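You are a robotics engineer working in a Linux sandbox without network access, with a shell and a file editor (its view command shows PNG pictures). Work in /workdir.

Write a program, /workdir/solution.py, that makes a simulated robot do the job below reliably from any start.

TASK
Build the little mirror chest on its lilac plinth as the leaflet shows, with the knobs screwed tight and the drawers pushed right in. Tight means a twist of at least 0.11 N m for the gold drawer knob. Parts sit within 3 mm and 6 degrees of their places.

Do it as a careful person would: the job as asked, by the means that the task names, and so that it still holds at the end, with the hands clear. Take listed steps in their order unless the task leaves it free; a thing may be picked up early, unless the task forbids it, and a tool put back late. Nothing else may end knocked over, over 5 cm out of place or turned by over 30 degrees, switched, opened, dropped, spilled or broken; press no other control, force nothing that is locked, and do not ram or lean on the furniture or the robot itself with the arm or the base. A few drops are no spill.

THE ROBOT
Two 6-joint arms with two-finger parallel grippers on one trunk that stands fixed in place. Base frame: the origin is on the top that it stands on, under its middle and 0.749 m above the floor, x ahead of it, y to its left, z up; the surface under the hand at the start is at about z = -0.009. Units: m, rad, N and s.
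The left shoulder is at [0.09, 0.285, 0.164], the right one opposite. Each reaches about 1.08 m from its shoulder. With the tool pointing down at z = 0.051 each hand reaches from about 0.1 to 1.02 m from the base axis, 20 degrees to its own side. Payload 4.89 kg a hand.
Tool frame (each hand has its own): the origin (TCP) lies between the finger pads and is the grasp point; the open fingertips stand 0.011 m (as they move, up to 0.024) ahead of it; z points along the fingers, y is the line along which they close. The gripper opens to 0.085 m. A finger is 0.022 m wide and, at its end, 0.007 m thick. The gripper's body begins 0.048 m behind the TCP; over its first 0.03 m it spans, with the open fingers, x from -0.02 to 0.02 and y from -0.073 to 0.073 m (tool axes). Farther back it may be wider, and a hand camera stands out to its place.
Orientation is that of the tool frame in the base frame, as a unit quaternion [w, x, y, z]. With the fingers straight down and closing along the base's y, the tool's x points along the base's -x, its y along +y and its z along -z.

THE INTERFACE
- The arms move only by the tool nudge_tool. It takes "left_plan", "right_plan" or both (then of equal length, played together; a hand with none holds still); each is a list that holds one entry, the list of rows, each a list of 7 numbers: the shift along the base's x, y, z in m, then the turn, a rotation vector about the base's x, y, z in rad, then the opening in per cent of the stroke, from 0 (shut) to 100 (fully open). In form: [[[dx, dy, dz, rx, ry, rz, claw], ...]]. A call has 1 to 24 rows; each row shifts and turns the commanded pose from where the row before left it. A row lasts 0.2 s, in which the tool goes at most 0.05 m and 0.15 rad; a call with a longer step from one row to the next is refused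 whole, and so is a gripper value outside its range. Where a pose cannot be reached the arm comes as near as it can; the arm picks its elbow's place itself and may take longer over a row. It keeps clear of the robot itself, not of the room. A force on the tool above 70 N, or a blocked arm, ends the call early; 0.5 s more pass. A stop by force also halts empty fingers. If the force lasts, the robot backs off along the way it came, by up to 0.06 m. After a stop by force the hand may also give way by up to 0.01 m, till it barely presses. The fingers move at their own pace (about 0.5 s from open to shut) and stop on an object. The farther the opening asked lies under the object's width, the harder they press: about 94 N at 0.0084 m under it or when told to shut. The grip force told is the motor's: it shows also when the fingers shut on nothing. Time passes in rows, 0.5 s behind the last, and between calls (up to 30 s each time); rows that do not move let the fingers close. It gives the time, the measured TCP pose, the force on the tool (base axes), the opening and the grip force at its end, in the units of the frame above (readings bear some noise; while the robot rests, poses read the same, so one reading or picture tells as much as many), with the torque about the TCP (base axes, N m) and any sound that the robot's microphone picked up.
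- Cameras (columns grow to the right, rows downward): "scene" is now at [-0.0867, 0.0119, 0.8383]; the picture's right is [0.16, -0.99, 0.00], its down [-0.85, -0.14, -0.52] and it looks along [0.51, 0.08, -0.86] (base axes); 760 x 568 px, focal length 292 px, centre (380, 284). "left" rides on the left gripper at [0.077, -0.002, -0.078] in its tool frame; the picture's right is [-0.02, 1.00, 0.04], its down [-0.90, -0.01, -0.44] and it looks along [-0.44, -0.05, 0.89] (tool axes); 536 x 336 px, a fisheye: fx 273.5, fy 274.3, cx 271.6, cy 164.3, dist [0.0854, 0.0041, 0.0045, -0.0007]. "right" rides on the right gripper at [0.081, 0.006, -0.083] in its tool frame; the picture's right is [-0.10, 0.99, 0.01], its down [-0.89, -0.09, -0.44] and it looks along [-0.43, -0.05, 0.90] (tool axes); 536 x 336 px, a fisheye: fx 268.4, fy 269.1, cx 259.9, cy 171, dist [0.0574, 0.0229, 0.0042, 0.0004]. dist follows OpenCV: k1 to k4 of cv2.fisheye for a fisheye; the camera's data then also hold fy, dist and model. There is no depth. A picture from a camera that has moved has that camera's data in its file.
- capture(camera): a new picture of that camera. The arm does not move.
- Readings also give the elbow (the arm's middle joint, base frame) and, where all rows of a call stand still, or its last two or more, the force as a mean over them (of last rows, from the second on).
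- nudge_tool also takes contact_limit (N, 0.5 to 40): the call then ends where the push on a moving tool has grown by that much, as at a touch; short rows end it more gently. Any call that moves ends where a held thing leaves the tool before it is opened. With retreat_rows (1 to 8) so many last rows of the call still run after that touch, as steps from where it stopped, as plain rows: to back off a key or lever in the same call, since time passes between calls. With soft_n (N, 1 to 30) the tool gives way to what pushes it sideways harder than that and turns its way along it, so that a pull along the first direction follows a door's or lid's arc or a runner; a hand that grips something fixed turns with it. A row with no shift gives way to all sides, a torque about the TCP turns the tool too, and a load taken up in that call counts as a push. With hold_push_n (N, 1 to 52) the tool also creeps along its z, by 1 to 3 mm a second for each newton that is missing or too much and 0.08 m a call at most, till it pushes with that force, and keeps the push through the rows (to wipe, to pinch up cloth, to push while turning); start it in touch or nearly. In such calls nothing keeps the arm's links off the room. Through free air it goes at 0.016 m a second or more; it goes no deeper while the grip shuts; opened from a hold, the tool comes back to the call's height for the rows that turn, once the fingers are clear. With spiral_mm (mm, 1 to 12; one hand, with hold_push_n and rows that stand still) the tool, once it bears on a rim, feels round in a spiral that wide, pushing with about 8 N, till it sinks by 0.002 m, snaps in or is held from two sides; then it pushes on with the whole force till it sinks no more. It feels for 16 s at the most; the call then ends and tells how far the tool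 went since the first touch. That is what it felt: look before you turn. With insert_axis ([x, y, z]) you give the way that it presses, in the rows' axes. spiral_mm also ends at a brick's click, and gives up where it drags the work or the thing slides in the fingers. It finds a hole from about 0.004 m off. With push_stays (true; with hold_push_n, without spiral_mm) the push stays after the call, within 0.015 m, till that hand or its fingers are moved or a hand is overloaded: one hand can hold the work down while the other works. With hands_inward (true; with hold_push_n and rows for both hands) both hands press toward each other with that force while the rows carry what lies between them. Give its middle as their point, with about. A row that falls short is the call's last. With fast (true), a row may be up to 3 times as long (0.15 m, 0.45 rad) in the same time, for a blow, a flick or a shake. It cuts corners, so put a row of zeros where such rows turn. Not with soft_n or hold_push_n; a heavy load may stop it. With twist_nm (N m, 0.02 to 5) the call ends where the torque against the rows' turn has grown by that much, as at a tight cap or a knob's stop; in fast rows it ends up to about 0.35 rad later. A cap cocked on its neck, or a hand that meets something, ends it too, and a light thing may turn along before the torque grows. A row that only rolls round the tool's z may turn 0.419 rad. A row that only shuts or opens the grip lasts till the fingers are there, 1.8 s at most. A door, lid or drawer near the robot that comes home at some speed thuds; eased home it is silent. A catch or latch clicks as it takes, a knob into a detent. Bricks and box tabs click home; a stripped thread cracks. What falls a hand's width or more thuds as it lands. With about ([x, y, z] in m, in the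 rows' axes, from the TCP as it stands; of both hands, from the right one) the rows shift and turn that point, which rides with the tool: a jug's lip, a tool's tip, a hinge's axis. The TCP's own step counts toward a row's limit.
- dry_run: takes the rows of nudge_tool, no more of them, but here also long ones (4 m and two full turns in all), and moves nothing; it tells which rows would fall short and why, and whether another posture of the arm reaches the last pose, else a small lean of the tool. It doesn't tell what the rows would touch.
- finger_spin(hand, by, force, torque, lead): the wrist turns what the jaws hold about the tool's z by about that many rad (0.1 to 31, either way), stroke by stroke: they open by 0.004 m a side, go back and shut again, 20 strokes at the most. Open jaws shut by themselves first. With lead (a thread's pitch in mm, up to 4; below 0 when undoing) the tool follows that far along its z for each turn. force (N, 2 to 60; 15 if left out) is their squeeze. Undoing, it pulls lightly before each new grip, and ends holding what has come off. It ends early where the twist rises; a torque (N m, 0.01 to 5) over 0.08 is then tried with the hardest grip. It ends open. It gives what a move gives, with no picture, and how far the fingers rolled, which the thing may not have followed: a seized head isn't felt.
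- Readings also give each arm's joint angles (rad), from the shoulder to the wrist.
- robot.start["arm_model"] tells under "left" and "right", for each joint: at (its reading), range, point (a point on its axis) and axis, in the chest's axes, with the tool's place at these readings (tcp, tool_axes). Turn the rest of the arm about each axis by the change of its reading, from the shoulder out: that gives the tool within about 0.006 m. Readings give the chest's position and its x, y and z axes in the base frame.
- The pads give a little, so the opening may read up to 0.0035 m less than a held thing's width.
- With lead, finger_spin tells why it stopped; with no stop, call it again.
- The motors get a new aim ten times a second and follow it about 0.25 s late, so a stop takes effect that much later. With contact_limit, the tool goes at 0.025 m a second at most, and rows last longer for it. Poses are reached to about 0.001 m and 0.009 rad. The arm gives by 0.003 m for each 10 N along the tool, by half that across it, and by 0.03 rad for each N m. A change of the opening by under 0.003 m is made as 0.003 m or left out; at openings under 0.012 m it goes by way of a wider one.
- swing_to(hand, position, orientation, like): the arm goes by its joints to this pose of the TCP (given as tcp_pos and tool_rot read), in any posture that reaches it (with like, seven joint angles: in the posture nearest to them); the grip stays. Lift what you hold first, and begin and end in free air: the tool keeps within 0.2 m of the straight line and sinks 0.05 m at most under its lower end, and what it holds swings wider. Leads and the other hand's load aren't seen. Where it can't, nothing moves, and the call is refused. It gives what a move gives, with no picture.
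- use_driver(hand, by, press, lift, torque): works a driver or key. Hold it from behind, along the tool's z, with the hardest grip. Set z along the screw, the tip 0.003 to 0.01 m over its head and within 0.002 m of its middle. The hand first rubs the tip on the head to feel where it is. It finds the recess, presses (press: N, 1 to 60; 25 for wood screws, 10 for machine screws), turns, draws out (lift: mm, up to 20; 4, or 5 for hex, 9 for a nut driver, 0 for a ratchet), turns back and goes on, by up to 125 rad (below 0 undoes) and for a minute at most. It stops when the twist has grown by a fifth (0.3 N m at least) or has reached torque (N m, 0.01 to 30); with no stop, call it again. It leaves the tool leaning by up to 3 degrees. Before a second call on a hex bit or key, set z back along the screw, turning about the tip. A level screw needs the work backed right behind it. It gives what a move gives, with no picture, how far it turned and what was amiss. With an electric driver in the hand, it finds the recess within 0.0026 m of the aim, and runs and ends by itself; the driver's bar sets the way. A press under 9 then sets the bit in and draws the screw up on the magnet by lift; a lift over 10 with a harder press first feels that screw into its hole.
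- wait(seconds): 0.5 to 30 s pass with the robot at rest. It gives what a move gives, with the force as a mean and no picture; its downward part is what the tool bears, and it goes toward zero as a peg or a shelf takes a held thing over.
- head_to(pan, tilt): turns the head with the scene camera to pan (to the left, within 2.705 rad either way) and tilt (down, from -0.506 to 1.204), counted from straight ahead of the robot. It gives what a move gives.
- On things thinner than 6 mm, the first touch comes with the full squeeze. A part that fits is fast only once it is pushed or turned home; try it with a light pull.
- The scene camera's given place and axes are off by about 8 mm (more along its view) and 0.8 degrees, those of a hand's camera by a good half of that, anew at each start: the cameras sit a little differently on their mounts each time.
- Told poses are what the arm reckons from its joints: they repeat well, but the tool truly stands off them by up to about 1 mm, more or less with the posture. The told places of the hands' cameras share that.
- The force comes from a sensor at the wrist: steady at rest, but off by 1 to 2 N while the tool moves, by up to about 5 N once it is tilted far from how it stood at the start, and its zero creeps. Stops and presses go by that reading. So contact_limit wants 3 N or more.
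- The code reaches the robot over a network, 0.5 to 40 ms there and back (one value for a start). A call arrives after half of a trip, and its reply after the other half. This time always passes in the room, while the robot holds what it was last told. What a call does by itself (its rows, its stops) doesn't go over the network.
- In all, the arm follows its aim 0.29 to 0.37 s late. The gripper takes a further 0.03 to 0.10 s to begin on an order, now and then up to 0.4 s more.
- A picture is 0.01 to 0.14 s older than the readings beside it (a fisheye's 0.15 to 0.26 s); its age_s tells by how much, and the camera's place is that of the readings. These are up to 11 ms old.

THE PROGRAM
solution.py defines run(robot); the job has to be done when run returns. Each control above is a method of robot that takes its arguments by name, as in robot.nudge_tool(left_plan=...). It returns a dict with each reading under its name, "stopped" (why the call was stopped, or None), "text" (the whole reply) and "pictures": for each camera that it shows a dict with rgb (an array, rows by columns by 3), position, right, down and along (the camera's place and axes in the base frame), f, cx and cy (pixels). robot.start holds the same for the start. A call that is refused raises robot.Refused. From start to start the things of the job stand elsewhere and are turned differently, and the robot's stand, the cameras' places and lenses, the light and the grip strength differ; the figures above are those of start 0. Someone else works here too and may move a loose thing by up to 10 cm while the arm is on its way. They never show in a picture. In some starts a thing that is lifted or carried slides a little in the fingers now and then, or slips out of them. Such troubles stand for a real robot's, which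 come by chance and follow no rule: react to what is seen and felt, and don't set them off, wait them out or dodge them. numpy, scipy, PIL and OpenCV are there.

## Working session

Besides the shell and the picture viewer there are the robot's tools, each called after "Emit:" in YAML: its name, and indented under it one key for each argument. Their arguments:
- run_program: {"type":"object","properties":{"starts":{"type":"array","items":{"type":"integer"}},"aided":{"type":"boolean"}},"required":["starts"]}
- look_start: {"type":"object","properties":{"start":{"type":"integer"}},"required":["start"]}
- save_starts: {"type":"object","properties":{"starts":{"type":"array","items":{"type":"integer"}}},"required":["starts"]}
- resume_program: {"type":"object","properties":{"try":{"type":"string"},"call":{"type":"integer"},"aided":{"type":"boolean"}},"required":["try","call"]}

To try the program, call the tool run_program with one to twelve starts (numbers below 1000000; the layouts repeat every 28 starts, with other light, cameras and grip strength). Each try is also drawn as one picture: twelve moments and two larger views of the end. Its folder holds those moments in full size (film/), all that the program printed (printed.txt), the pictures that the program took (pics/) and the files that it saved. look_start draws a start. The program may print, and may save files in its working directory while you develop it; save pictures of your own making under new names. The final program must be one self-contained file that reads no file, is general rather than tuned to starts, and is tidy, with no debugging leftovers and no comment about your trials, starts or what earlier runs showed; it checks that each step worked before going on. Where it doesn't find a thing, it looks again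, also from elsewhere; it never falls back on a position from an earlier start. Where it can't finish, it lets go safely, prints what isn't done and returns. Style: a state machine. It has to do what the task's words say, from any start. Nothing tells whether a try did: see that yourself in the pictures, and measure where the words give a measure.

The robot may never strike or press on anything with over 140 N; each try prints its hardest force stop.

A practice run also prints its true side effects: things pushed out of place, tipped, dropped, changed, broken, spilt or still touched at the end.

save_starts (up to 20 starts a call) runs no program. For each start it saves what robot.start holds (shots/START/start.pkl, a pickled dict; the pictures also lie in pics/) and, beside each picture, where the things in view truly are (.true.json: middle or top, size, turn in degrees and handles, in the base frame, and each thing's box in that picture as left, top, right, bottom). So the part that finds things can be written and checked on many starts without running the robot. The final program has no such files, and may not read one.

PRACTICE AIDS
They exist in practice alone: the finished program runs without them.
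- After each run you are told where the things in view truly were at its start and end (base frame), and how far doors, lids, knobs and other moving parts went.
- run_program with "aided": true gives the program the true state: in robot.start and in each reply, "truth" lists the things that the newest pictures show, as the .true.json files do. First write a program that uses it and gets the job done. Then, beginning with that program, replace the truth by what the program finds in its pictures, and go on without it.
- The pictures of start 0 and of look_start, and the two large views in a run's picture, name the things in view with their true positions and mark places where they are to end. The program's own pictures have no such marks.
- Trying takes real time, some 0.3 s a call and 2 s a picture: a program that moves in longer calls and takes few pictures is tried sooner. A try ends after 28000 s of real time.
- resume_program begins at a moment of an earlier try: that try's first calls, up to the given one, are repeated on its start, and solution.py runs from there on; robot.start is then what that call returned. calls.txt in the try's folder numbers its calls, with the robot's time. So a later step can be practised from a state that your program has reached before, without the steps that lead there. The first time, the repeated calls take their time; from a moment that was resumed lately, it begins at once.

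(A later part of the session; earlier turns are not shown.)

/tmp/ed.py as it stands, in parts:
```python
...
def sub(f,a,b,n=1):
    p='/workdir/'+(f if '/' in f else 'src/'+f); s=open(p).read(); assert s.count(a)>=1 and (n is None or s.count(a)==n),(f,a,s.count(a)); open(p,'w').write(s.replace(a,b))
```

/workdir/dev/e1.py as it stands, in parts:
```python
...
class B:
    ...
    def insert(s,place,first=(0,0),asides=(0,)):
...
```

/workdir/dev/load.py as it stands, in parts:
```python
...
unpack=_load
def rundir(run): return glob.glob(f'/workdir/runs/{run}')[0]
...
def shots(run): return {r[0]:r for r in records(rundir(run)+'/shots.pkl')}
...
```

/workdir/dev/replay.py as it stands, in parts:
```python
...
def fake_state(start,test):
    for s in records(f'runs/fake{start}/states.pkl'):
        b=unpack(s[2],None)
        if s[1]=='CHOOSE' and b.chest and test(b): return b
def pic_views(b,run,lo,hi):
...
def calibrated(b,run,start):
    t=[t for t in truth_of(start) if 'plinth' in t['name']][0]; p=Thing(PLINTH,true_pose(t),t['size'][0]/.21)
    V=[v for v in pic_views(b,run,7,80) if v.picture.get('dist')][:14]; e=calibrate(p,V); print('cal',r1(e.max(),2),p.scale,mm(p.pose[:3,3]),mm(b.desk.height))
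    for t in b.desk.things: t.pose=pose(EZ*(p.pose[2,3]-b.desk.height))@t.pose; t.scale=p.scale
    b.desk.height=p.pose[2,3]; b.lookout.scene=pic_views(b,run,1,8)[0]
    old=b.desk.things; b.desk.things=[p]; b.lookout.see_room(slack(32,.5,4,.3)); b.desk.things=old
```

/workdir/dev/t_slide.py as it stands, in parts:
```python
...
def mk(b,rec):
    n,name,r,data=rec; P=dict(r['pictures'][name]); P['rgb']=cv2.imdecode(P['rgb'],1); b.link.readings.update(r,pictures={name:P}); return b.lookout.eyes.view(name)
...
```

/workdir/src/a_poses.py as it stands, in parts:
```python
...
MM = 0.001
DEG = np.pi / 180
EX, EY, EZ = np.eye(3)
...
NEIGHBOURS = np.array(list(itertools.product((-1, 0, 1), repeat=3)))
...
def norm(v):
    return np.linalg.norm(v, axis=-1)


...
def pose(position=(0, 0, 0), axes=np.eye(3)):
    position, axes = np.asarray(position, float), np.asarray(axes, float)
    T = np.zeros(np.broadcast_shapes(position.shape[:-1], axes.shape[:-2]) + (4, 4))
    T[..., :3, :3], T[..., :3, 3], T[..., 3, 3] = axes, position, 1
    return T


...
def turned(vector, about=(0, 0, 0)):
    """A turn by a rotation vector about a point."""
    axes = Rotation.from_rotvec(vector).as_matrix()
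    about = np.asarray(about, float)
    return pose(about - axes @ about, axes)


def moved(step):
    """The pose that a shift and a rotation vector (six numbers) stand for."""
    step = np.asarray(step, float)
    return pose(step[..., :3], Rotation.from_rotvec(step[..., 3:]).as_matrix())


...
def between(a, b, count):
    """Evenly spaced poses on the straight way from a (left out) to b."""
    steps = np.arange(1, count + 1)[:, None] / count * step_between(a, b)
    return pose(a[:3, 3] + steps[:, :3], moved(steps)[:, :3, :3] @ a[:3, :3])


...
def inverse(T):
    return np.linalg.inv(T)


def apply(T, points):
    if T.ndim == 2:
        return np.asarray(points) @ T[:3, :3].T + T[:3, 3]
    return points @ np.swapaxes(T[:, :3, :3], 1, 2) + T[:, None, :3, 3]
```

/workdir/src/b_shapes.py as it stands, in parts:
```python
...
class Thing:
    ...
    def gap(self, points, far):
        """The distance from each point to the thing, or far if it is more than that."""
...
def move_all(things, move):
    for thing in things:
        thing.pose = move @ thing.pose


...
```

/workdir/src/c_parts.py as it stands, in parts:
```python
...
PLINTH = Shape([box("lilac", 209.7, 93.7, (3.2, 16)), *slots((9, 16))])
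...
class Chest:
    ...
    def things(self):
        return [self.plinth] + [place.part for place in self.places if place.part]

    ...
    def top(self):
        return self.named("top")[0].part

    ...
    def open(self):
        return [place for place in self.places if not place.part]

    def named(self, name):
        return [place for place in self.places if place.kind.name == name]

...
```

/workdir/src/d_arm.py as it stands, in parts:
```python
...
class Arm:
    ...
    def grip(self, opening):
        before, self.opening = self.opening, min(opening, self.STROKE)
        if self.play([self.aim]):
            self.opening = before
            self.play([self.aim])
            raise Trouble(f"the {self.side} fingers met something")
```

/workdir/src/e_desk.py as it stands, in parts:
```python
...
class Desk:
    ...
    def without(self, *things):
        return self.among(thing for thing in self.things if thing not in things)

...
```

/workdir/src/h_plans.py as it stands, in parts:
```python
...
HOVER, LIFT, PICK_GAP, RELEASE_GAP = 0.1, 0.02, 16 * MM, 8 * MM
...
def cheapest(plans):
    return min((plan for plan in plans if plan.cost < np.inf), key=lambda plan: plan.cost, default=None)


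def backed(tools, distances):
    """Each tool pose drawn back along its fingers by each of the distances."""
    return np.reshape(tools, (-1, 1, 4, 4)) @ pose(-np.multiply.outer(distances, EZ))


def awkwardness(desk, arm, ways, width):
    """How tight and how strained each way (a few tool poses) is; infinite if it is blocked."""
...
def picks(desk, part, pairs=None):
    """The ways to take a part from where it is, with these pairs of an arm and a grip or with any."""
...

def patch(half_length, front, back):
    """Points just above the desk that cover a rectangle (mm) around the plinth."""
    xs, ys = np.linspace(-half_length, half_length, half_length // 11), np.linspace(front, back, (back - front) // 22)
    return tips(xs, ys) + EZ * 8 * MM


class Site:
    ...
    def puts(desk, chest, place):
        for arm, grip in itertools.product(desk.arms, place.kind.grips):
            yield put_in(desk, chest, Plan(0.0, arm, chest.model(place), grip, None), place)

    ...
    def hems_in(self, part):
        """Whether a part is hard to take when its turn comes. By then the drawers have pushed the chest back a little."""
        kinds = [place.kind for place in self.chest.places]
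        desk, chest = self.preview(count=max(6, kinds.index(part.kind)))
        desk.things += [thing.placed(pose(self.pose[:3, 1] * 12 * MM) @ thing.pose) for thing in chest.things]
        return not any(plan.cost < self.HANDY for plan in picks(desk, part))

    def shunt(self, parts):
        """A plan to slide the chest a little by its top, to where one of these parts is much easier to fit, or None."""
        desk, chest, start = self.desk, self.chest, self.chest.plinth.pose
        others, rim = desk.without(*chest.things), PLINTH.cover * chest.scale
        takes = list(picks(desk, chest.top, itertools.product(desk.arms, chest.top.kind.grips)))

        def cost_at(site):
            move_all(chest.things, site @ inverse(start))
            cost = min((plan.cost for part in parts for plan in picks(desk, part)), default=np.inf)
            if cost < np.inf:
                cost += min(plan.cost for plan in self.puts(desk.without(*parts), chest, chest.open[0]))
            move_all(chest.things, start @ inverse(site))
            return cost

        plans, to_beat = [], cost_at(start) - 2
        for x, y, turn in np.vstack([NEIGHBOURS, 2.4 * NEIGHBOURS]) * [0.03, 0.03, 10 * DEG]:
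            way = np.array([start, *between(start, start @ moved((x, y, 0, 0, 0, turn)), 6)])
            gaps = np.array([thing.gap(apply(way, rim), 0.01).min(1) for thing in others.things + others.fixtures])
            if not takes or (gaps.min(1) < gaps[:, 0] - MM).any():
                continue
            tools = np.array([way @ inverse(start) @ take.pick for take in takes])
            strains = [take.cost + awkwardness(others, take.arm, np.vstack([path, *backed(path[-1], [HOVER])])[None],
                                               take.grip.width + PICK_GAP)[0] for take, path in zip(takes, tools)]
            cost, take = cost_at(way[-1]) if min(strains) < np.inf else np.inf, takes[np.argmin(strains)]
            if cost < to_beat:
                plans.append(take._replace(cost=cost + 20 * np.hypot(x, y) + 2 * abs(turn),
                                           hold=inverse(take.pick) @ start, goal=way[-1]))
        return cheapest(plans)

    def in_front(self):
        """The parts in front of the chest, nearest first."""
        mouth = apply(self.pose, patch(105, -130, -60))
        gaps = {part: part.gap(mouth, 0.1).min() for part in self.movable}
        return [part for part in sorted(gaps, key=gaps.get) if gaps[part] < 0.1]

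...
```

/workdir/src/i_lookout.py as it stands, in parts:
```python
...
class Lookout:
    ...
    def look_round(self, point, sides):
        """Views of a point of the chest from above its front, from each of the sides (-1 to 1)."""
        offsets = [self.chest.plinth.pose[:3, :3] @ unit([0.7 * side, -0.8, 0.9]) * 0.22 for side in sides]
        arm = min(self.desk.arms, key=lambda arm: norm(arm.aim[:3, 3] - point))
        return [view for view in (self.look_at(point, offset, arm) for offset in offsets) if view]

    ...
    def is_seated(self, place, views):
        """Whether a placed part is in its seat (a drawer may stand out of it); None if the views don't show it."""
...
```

```bash
cd /workdir; cat > /tmp/e.py <<'E'
import sys; sys.path.insert(0,'dev')
from ed import sub
s=open('src/h_plans.py').read()
a,b=s.index('    def shunt(self, parts):'),s.index('    def in_front(self):')
s=s[:a]+'''    def shunt(self, parts):
        """A plan to slide the chest a little, to where one of these parts is much easier to fit, or None."""
        desk, chest, start = self.desk, self.chest, self.chest.plinth.pose

        def cost_at(site):
            move_all(chest.things, site @ inverse(start))
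            cost = min((plan.cost for part in parts for plan in picks(desk, part)), default=np.inf)
            if cost < np.inf:
                cost += min(plan.cost for plan in self.puts(desk.without(*parts), chest, chest.open[0]))
            move_all(chest.things, start @ inverse(site))
            return cost

        plan = cheapest(plan._replace(cost=plan.cost + cost_at(plan.goal)) for plan in short_drags(desk, chest))
        return plan if plan and plan.cost < cost_at(start) - 1 else None

'''+s[b:]
s=s.replace('''def patch(half_length''','''def short_drags(desk, chest):
    """The ways to slide the chest a few centimetres by its top, clear of all other things."""
    start, others = chest.plinth.pose, desk.without(*chest.things)
    takes = sorted(picks(desk, chest.top, itertools.product(desk.arms, chest.top.kind.grips)),
                   key=lambda plan: plan.cost)
    for x, y, turn in np.vstack([NEIGHBOURS, 2.4 * NEIGHBOURS]) * [0.03, 0.03, 10 * DEG]:
        way = np.array([start, *between(start, start @ moved((x, y, 0, 0, 0, turn)), 6)])
        rim = apply(way, PLINTH.cover * chest.scale)
        gaps = np.array([thing.gap(rim, 0.01).min(1) for thing in others.things + others.fixtures])
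        for take in takes if (gaps.min(1) > gaps[:, 0] - MM).all() else ():
            hold = inverse(take.pick) @ start
            tools = np.vstack([way @ inverse(hold), *backed(way[-1] @ inverse(hold), [HOVER])])
            if awkwardness(others, take.arm, tools[None], take.grip.width + PICK_GAP)[0] < 4:
                yield take._replace(cost=20 * np.hypot(x, y) + 2 * abs(turn), hold=hold, goal=way[-1])
                break


def patch(half_length''').replace("Whether a part is hard to take when its turn comes. By then the drawers have pushed the chest back a little.","Whether a part is hard to take when its turn comes; by then the chest has been pushed back a little.")
open('src/h_plans.py','w').write(s)
sub('i_lookout.py','key=lambda arm: norm(arm.aim[:3, 3] - point))','key=lambda arm: norm(arm.aim[:3, 3] - point) + bool(arm.load))')
E
python3 /tmp/e.py; cat > dev/t_top.py <<'E'
"""false alarms of the top's seat check on logged look_round views"""
exec(open('/workdir/dev/t_slide.py').read().split("N=0")[0])
R=[]
for run in [d.split('/')[-1] for a in sys.argv[1:] for d in sorted(glob.glob('/workdir/runs/'+a))]:
    S=shots(run)
    for w in [l.split() for l in open(rundir(run)+'/log.txt')]:
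        if w[2]!='seated?' or w[3] not in('top','knob') or w[4]!='3': continue
        n=int(w[1][1:]); b=unpack(S[n][3],None)
        if b.chest.named('post')[0].part: continue
        views=[mk(b,S[k]) for k in sorted(k for k in S if k<=n)[-2:]]; o=[]; note=lambda *a:o.append(a)
        try: r=b.lookout.is_seated(b.chest.named('top')[0],views)
        except Trouble: r='T'
        if r is not True: print(run,n,r,o)
        else: R.append([o[0][1],*o[1][3:6]])
print(len(R),'chest, seen, lateral, height: min',r1(np.min(R,0),2),'max',r1(np.max(R,0),2))
E
(python3 dev/t_top.py '041_*' > /tmp/s1.txt 2>&1 & python3 dev/t_top.py '037_*' > /tmp/s2.txt 2>&1; wait); cat /tmp/s1.txt /tmp/s2.txt | cut -c1-250
cat > /tmp/a.py <<'E'
exec(open('/workdir/dev/replay.py').read())
b=fake_state(60,lambda b:b.chest.top); c,d,L=b.chest,b.desk,b.lookout; R='044_start60'
calibrated(b,R,60); move_all(c.things,pose((.292,.081,d.height))@turned(EZ*8*DEG)@inverse(c.plinth.pose))
for r in((356,359),(383,395),(646,658)):
    print(L.is_seated(c.named('top')[0],pic_views(b,R,*r)))
E
python3 /tmp/a.py
```

```text
48 chest, seen, lateral, height: min [0.53, 0.76, 0.0, -0.3] max [0.85, 0.94, 1.1, 0.7]
48 chest, seen, lateral, height: min [0.5, 0.79, 0.3, -0.2] max [0.85, 0.95, 1.2, 0.7]
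cal 0.23 0.9485339289551807 [311.8, 54.8, -2.2] -2.0
room [0.92] [8.4, -13.2, -0.2, 0.0, 0.1, -0.1]
  chest 0.73 [-0.3, -0.2, -0.2, 0.0, 0.0, 0.4]
  seated? top 2 0.81 0.7 0.3 [0.5, 0.3, 0.2, 0.0, 0.0, -0.1]
True
  chest 0.61 [-1.0, 0.3, 0.1, -0.0, -0.0, -0.0]
  seated? top 5 0.79 0.5 0.3 [0.2, -0.1, 0.2, 0.1, 0.1, 0.2]
True
  chest 0.72 [1.4, -0.2, 0.2, 0.0, 0.0, -0.0]
  seated? top 5 0.83 3.7 3.7 [0.2, 3.4, 2.1, -2.4, 0.0, 0.0]
False
```

```bash
cd /workdir; ls; ls dev; wc -l src/*.py; cat dev/fakes.sh; cat dev/build.py
```

```text
dev
my
old
pics
runs
shots
solution.py
src
start0
ba.py
base0.py
bench.py
bench2.py
bench3.py
bench_open.py
bench_room.py
build.py
cam0.py
collect.py
core0.py
dims.py
e1.py
e2.py
e3.py
e4.py
e5.py
e6.py
e7.py
e8.py
ed.py
exp0.py
fake.py
fakeres.py
fakes.sh
hooks.py
kin_test.py
knobs.py
lib.py
load.py
meas1.py
meas2.py
meas3.py
meas4.py
mont.py
ortho.py
pics.py
plot.py
q.py
replay.py
show.py
stop.py
sum.py
t_cal.py
t_cal2.py
t_col.py
t_dry.py
t_load.py
t_room.py
t_slide.py
t_top.py
top.py
w.py
whynot.py
x.py
   114 src/a_poses.py
   215 src/b_shapes.py
   255 src/c_parts.py
   214 src/d_arm.py
   199 src/e_desk.py
   296 src/f_views.py
   326 src/g_search.py
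   316 src/h_plans.py
   399 src/i_lookout.py
   477 src/j_skills.py
   220 src/k_builder.py
  3031 total
#!/bin/bash
# run the stand-in on several starts, two at a time
cd /workdir; python3 dev/build.py dev
echo "$@" | tr ' ' '\n' | xargs -P2 -I{} sh -c 'python3 dev/fake.py {} > /tmp/f{}.txt 2>&1'
for s in "$@"; do echo "$(tail -1 /tmp/f$s.txt) | $(grep -h ' plan ' runs/fake$s/log.txt | awk '$4=="Handling"{printf "%s ",$5} $4=="Dragging"{printf "DRAG "}') | $(head -n -1 /tmp/f$s.txt | uniq -c | cut -c7-62 | tr '\n' ';')"; done
"""python3 dev/build.py final | EXP.py [RUN CALL|STATE_INDEX]"""
import sys,glob,pickle,base64,re
src=''.join(open(f).read() for f in sorted(glob.glob('/workdir/src/*.py')))
def records(path):
    with open(path,'rb') as f:
        while True:
            try: yield pickle.load(f)
            except EOFError: return
if __name__=='__main__':
    if sys.argv[1]=='final': src=''.join(l for l in src.splitlines(True) if not l.rstrip().endswith('#!'))
    else:
        src+=open('/workdir/dev/hooks.py').read()+'\nRESUME=None\n'
        if len(sys.argv)>2:
            S=[s for s in records(glob.glob(f'/workdir/runs/{sys.argv[2]}/states.pkl')[0]) if s[0]==int(sys.argv[3])][-1 if len(sys.argv)<5 else int(sys.argv[4])]; print('resume',S[:2])
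            src+='RESUME=%r\n'%base64.b64encode(pickle.dumps(S))
        src+=''.join(open('/workdir/dev/'+f).read() for f in sys.argv[1].split(',') if f!='dev')
        if len(sys.argv)>2 and sys.argv[1]=='dev': src+='def run(robot):\n    b,state=restore(robot); b.run(State[state])\n'
    compile(src,'solution.py','exec'); open('/workdir/solution.py','w').write(src)
```

```bash
cd /workdir; diff -r /tmp/src_run044 src | head -420
```

```text
diff -r /tmp/src_run044/b_shapes.py src/b_shapes.py
152a153,156
>     @property
>     def bottom(self):
>         return self.to_world(self.shape.cover)[:, 2].min()
> 
diff -r /tmp/src_run044/c_parts.py src/c_parts.py
216a217,220
>     def top(self):
>         return self.named("top")[0].part
> 
>     @property
227a232,242
> 
>     def way_out(self, part):
>         """The level shift that brings a part out from under the top's rim, or None if it is not there."""
>         if not self.top or part.middle[2] > self.top.bottom:
>             return None
>         points, half = self.top.to_own(part.to_world(part.shape.cover))[:, :2], TOP.high[:2]
>         if not (np.abs(points) < half + 4 * MM).all(1).any():
>             return None
>         x, y, _ = self.top.to_own(part.middle)
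>         way = np.sign(x) * EX if abs(x) > half[0] else EY if y > half[1] else -EY
>         return self.top.pose[:3, :3] @ way * (half @ np.abs(way[:2]) - (points @ way[:2]).min() + 12 * MM)
diff -r /tmp/src_run044/g_search.py src/g_search.py
299c299,302
<     """Fit a part that may lie any way up; tells how likely it then is to be there, from 0 to about 1."""
---
>     """Fit a part that may lie any way up; tells how likely it then is to be there, from 0 to about 1.
> 
>     It can't reach into another thing or into the desk, nor hang in the air.
>     """
307a311,313
>         return 0.0
>     height = part.bottom - desk.height
>     if height < -5 * MM or height > 8 * MM and not overlaps(part, desk.things + desk.fixtures, -10 * MM):
diff -r /tmp/src_run044/h_plans.py src/h_plans.py
84c84
<     for pressing in pressings(desk, desk.other(arm), chest.named("top")[0].part) if free.any() else ():
---
>     for pressing in pressings(desk, desk.other(arm), chest.top) if free.any() else ():
114a115,131
> def short_drags(desk, chest):
>     """The ways to slide the chest a few centimetres by its top, clear of all other things."""
>     start, others = chest.plinth.pose, desk.without(*chest.things)
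>     takes = sorted(picks(desk, chest.top, itertools.product(desk.arms, chest.top.kind.grips)),
>                    key=lambda plan: plan.cost)
>     for x, y, turn in np.vstack([NEIGHBOURS, 2.4 * NEIGHBOURS]) * [0.03, 0.03, 10 * DEG]:
>         way = np.array([start, *between(start, start @ moved((x, y, 0, 0, 0, turn)), 6)])
>         rim = apply(way, PLINTH.cover * chest.scale)
>         gaps = np.array([thing.gap(rim, 0.01).min(1) for thing in others.things + others.fixtures])
>         for take in takes if (gaps.min(1) > gaps[:, 0] - MM).all() else ():
>             hold = inverse(take.pick) @ start
>             tools = np.vstack([way @ inverse(hold), *backed(way[-1] @ inverse(hold), [HOVER])])
>             if awkwardness(others, take.arm, tools[None], take.grip.width + PICK_GAP)[0] < 4:
>                 yield take._replace(cost=20 * np.hypot(x, y) + 2 * abs(turn), hold=hold, goal=way[-1])
>                 break
> 
> 
155,156c172
<         return [part for part in self.movable
<                 if not part.upright or part.to_world(part.shape.cover)[:, 2].min() > self.desk.height + 4 * MM]
---
>         return [part for part in self.movable if not part.upright or part.bottom > self.desk.height + 4 * MM]
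176,177c192,196
<     def preview(self, keep=()):
<         """The desk and the chest at the site with its walls and top on; of the movable parts, those to keep."""
---
>     def preview(self, keep=(), count=6):
>         """The desk and the chest at the site with its walls and top on, or with that count of its parts.
> 
>         Of the movable parts, it holds those to keep.
>         """
179c198
<         for place in chest.places[:6]:
---
>         for place in chest.places[:count]:
224,226c243,267
<         desk, border = self.preview()[0], apply(self.pose, self.AROUND)
<         return self.in_the_path() + [part for part in self.movable if part.gap(border, 0.06).min() < 0.05
<                                      and not any(plan.cost < self.HANDY for plan in picks(desk, part))]
---
>         border = apply(self.pose, self.AROUND)
>         return self.in_the_path() + [part for part in self.movable
>                                      if part.gap(border, 0.06).min() < 0.05 and self.hems_in(part)]
> 
>     def hems_in(self, part):
>         """Whether a part is hard to take when its turn comes; by then the chest has been pushed back a little."""
>         kinds = [place.kind for place in self.chest.places]
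>         desk, chest = self.preview(count=max(6, kinds.index(part.kind)))
>         desk.things += [thing.placed(pose(self.pose[:3, 1] * 12 * MM) @ thing.pose) for thing in chest.things]
>         return not any(plan.cost < self.HANDY for plan in picks(desk, part))
> 
>     def shunt(self, parts):
>         """A plan to slide the chest a little, to where one of these parts is much easier to fit, or None."""
>         desk, chest, start = self.desk, self.chest, self.chest.plinth.pose
> 
>         def cost_at(site):
>             move_all(chest.things, site @ inverse(start))
>             cost = min((plan.cost for part in parts for plan in picks(desk, part)), default=np.inf)
>             if cost < np.inf:
>                 cost += min(plan.cost for plan in self.puts(desk.without(*parts), chest, chest.open[0]))
>             move_all(chest.things, start @ inverse(site))
>             return cost
> 
>         plan = cheapest(plan._replace(cost=plan.cost + cost_at(plan.goal)) for plan in short_drags(desk, chest))
>         return plan if plan and plan.cost < cost_at(start) - 1 else None
diff -r /tmp/src_run044/i_lookout.py src/i_lookout.py
99c99
<         arm = min(self.desk.arms, key=lambda arm: norm(arm.aim[:3, 3] - point))
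---
>         arm = min(self.desk.arms, key=lambda arm: norm(arm.aim[:3, 3] - point) + bool(arm.load))
183,184c183,184
<         chest, top = self.chest, self.chest.named("top")[0].part
<         things = sorted(chest.things, key=lambda thing: thing is not top)
---
>         chest = self.chest
>         things = sorted(chest.things, key=lambda thing: thing is not chest.top)
262a263
>             part.pose = pose(EZ * max(0.0, desk.height - part.bottom)) @ part.pose
387a389,399
> 
>     def check_top(self):
>         """See that the top is still in its seat, as long as it could be put back there: before it bears posts."""
>         chest, place = self.chest, self.chest.named("top")[0]
>         if not place.part or any(post.part for post in chest.named("post")):
>             return
>         for sides in ((-1, 1), (-0.6, 0, 0.6)):
>             if self.is_seated(place, self.look_round(place.part.middle, sides)) is not False:
>                 return
>         place.part = None
>         raise Trouble("the top has come off its seat")
diff -r /tmp/src_run044/j_skills.py src/j_skills.py
12a13,17
>     @property
>     def out_of_turn(self):
>         """Whether an earlier step of the leaflet has come undone since the plan was made."""
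>         return bool(self.place) and self.chest.open[0].kind is not self.place.kind
> 
56,57c61,69
<         """Raise the part a little. A post that stands askew may bind in its rack, so it is first turned squarer."""
<         arm, part = self.arm, self.part
---
>         """Raise the part a little, once it is out from under the chest's top.
> 
>         A post that stands askew may bind in its rack, so it is first turned squarer.
>         """
>         arm, part, shift = self.arm, self.part, self.chest.way_out(self.part)
>         if shift is not None:
>             note("  way out", mm(shift))  #!
>             self.lookout.gaps.append(self.chest.plinth.middle)
>             arm.glide(pose(shift + EZ * MM) @ arm.aim, 0.12, contact_limit=8)
77c89
<         height = self.part.to_world(self.part.shape.cover)[:, 2].min() - self.desk.height
---
>         height = self.part.bottom - self.desk.height
111c123
<     """Slides the plinth across the desk by its long wall."""
---
>     """Slides the chest across the desk, by its long wall or by its top."""
120a133
>         self.lookout.check_top()
122c135
<             raise Trouble("the plinth did not slide freely")
---
>             raise Trouble("the chest did not slide freely")
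diff -r /tmp/src_run044/k_builder.py src/k_builder.py
10c10
<     DELIVER = "fit it, or set it down, drag the plinth or push a drawer"
---
>     DELIVER = "fit it, or set it down, drag the chest or push a drawer"
57c57,58
<         if not self.chest.named("top")[0].part:
---
>         self.lookout.check_top()
>         if not any(place.part for name in ("top", "drawer") for place in self.chest.named(name)):
73c74
<         if self.site.reached or chest.named("top")[0].part:
---
>         if self.site.reached or chest.top:
124,127c125,135
<         if not plan:
<             self.moved, self.desk.leeway = [], min(self.desk.leeway + 4 * MM, 12 * MM)
<             raise Trouble(f"there is no way to fit the {kind.name}")
<         return self.FITTINGS.get(kind.name, Seating)(self.lookout, plan)
---
>         return self.FITTINGS.get(kind.name, Seating)(self.lookout, plan) if plan else self.last_resort(parts)
> 
>     def last_resort(self, parts):
>         """None of these parts can be fitted: have them found anew and, if that was no help, slide the chest."""
>         plan = self.desk.leeway and self.chest.top and self.site.shunt(parts)
>         if plan:
>             return Dragging(self.lookout, plan)
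>         self.moved, self.desk.leeway = [], min(self.desk.leeway + 4 * MM, 12 * MM)
>         for part in [part for part in parts if part in self.site.movable]:
>             self.lookout.forget(part)
>         raise Trouble(f"there is no way to fit the {self.chest.open[0].kind.name}")
185c193
<         if self.job and self.job.arm.load and self.setbacks % 2 == 0:
---
>         if self.job and self.job.arm.load and (self.setbacks % 2 == 0 or self.job.out_of_turn):
```

```bash
cd /workdir; ls shots | tr '\n' ' '; (time dev/fakes.sh $(seq 0 10) 39 $(seq 12 27) 60 68 75) > /tmp/fakes_all.txt 2>&1 &
sleep 1; cat src/k_builder.py
```

```text
0 1 10 12 13 14 15 16 17 18 19 2 20 21 22 23 24 25 26 27 3 39 4 5 6 60 68 7 75 8 9 

# ------------------------------------------------------------------ the state machine

class State(enum.Enum):
    SURVEY = "find the room and the plinth, and calibrate the cameras"
    SEARCH = "find the parts that are not accounted for"
    CHOOSE = "plan what to do next"
    FETCH = "take the planned part"
    DELIVER = "fit it, or set it down, drag the chest or push a drawer"
    CHECK = "see that the part sits in its place"
    INSPECT = "look the finished chest over"
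    RECOVER = "get the hands clear after a step has failed"
    GIVE_UP = "let go safely"
    FINISH = "park the arms and report"


class Builder:
    """Each state has a method of its name, which does the work and tells the next state."""

    MOST_SETBACKS, MOST_JOBS, MOST_TRIES, FAIR_COST = 14, 30, 5, 9
    FITTINGS = {"drawer": Sliding, "knob": Screwing}
    ENCLOSED = "long wall", "short wall", "pane"

    def __init__(self, robot):
        self.link = Link(robot)
        self.desk = Desk([Arm(self.link, side) for side in SIDES])
        self.lookout = Lookout(self.link, self.desk)
        self.site, self.job, self.failed, self.moved = None, None, [], []
        self.setbacks = self.jobs = self.record = 0

    @property
    def chest(self):
        return self.lookout.chest

    def run(self, state=State.SURVEY):
        while state:
            checkpoint(self, state.name)  #!
            try:
                state = getattr(self, state.name.lower())()
            except Trouble as trouble:
                print(f"{state.name}: {trouble}")
                note("TROUBLE", trouble)  #!
                self.setbacks += 1
                state = State.RECOVER if self.setbacks <= self.MOST_SETBACKS else State.GIVE_UP

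    def survey(self):
        for arm in self.desk.arms:
            parking = self.desk.parkings[arm][0]
            if not self.desk.reach(arm, parking):
                arm.follow(arm.linkage.sweep(arm.aim, parking))
        self.lookout.find_plinth()
        return State.SEARCH

    def search(self):
        self.lookout.search()
        self.lookout.check_top()
        if not any(place.part for name in ("top", "drawer") for place in self.chest.named(name)):
            self.site = Site(self.desk, self.chest)
        if self.lookout.lacking:
            raise Trouble("not found: " + ", ".join(kind.name for kind in self.lookout.lacking))
        return State.CHOOSE

    def choose(self):
        chest, lookout = self.chest, self.lookout
        wanted = KINDS.values() if lookout.searches < 2 else [place.kind for place in chest.open[:1]]
        if lookout.gaps or not self.site or any(lookout.missing(kind) for kind in wanted):
            return State.SEARCH
        self.jobs += 1
        if self.jobs > self.MOST_JOBS:
            return State.GIVE_UP
        if self.job and self.job.arm.load:
            return State.DELIVER
        if self.site.reached or chest.top:
            self.site.pose = chest.plinth.pose
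        self.job = (self.setting_aside(self.site.astray()) or self.closing() or self.tightening()
                    or self.clearing() or self.shifting() or self.fitting())
        if not self.job:
            return State.INSPECT
        note("plan", type(self.job).__name__, self.job.part.kind.name, self.job.arm.side, self.job.plan.cost, "tilt", self.job.plan.grip.tilt / DEG)  #!
        return State.DELIVER if isinstance(self.job, (Pushing, Dragging, Tightening)) else State.FETCH

    def closing(self):
        """The job of pushing in a drawer that stands out, if there is one."""
        for place in self.chest.named("drawer"):
            if place.part and self.chest.standing_out(place) > 1.2 * MM and place.tries < self.MOST_TRIES:
                plan = cheapest(drawer_pushes(self.desk, self.chest, place))
                return Pushing(self.lookout, plan) if plan else self.setting_aside(self.site.in_front())
        return None

    def tightening(self):
        """The job of going on with a knob that is not tight, if there is one."""
        plans = (cheapest(Site.puts(self.desk.without(place.part), self.chest, place))
                 for place in self.chest.places
                 if place.part and place.fault == NOT_TIGHT and place.tries < self.MOST_TRIES)
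        return next((Tightening(self.lookout, plan._replace(part=plan.place.part)) for plan in plans if plan), None)

    def clearing(self):
        """The job of moving a part that would be in the chest's way, if there is one."""
        return None if self.chest.places[1].part else self.setting_aside(self.site.in_the_way())

    def shifting(self):
        """The job of dragging the plinth to its site, once the long wall is in to hold it by."""
        site = self.site
        plan = self.chest.places[0].part and not site.reached and not site.in_the_path() and site.drag()
        return Dragging(self.lookout, plan) if plan else None

    def fitting(self):
        """The job of fitting the leaflet's next part or, failing that, of making room for it."""
        if not self.chest.open:
            return None
        kind = self.chest.open[0].kind
        parts = [part for part in self.lookout.loose if part.kind is kind]
        takes = [take for part in parts for take in self.takes(part, kind.grips)]
        plans = (cheapest(put_in(self.desk, self.chest, take, place) for take in takes)
                 for place in self.chest.open if place.kind is kind)
        plan = next(filter(None, plans), None)
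        if not plan or plan.cost > self.FAIR_COST:
            near = [other for other in self.site.movable if any(overlaps(other, [part], -0.08) for part in parts)]
            room = cheapest(Site.puts(self.desk, self.chest, self.chest.open[0]))
            ahead = [] if room and room.cost < self.FAIR_COST / 2 else self.site.in_front()
            job = self.setting_aside(ahead + parts + near + self.site.in_front() * (not plan))
            if job:
                return job
        return self.FITTINGS.get(kind.name, Seating)(self.lookout, plan) if plan else self.last_resort(parts)

    def last_resort(self, parts):
        """None of these parts can be fitted: have them found anew and, if that was no help, slide the chest."""
        plan = self.desk.leeway and self.chest.top and self.site.shunt(parts)
        if plan:
            return Dragging(self.lookout, plan)
        self.moved, self.desk.leeway = [], min(self.desk.leeway + 4 * MM, 12 * MM)
        for part in [part for part in parts if part in self.site.movable]:
            self.lookout.forget(part)
        raise Trouble(f"there is no way to fit the {self.chest.open[0].kind.name}")

    def takes(self, part, grips):
        """The ways to take a part; those that are like a plan that has failed cost more."""
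        return [plan._replace(cost=plan.cost + sum(1 + (plan.grip is old.grip) + 2 * (plan.part is old.part)
                                                   for old in self.failed if plan.arm is old.arm))
                for plan in picks(self.desk, part, itertools.product(self.desk.arms, grips))]

    def setting_aside(self, parts):
        """The job of moving the first of these parts that can be moved and has not just been."""
        plans = (self.site.set_aside(part, self.takes(part, part.all_grips))
                 for part in dict.fromkeys(parts) if part not in self.moved)
        return next((Handling(self.lookout, plan) for plan in plans if plan), None)

    def fetch(self):
        return State.DELIVER if self.job.take() else State.CHOOSE

    def deliver(self):
        self.job.deliver()
        if self.job.part.upright:
            self.moved.append(self.job.part)
        return State.CHECK if self.job.place else State.CHOOSE

    def check(self):
        place, lookout = self.job.place, self.lookout
        self.job.checked = True
        views = [self.job.look()]
        if place.kind.name in ("top", "knob") or not lookout.is_seated(place, views):
            views += lookout.look_round(place.part.middle, (-1, 1))
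            if place.host:
                lookout.is_seated(place.host, views)
            if lookout.is_seated(place, views) is False:
                place.part = None
                raise Trouble(f"the {place.kind.name} does not sit in its place")
        if len(self.chest.things) > self.record:
            self.record, self.failed, self.moved = len(self.chest.things), [], []
            self.setbacks = self.jobs = self.desk.leeway = 0
        return State.CHOOSE

    def inspect(self):
        chest = self.chest
        views = self.lookout.look_round(chest.plinth.at(0, -10, 90)[:3, 3], (-1, 0, 1))
        for place in chest.places:
            if place.kind.name not in self.ENCLOSED and self.lookout.is_seated(place, views) is False:
                place.fault = "does not sit in its place"
        if self.closing():
            return State.CHOOSE
        for place in chest.named("drawer"):
            if chest.standing_out(place) > 2.5 * MM:
                place.fault = "is not pushed right in"
        return State.FINISH

    def recover(self):
        if self.job:
            self.failed.append(self.job.plan)
            self.job.break_off()
        for arm in self.desk.arms:
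            self.desk.loosen(arm)
        if self.job and self.job.arm.load and (self.setbacks % 2 == 0 or self.job.out_of_turn):
            self.job.put_back()
        if self.job and self.job.place and self.job.place.part and not self.job.checked:
            return State.CHECK
        if self.job and not self.job.arm.load:
            self.job = None
        return State.CHOOSE if self.chest else State.SURVEY

    def give_up(self):
        for step in (self.job.break_off, self.job.put_back, self.job.lower) if self.job else ():
            with contextlib.suppress(Trouble):
                step()
            if not self.job.arm.load:
                break
        return State.FINISH

    def finish(self):
        for arm in self.desk.arms:
            with contextlib.suppress(Trouble):
                self.desk.travel(arm, self.desk.parkings[arm][0])
        places = self.chest.places if self.chest else Chest(None).places
        faults = [f"a {place.kind.name} {place.fault if place.part else 'is not fitted'}"
                  for place in places if place.fault or not place.part]
        print("Not done: " + "; ".join(faults) + "." if faults else "The chest is built.")


def run(robot):
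    Builder(robot).run()
```

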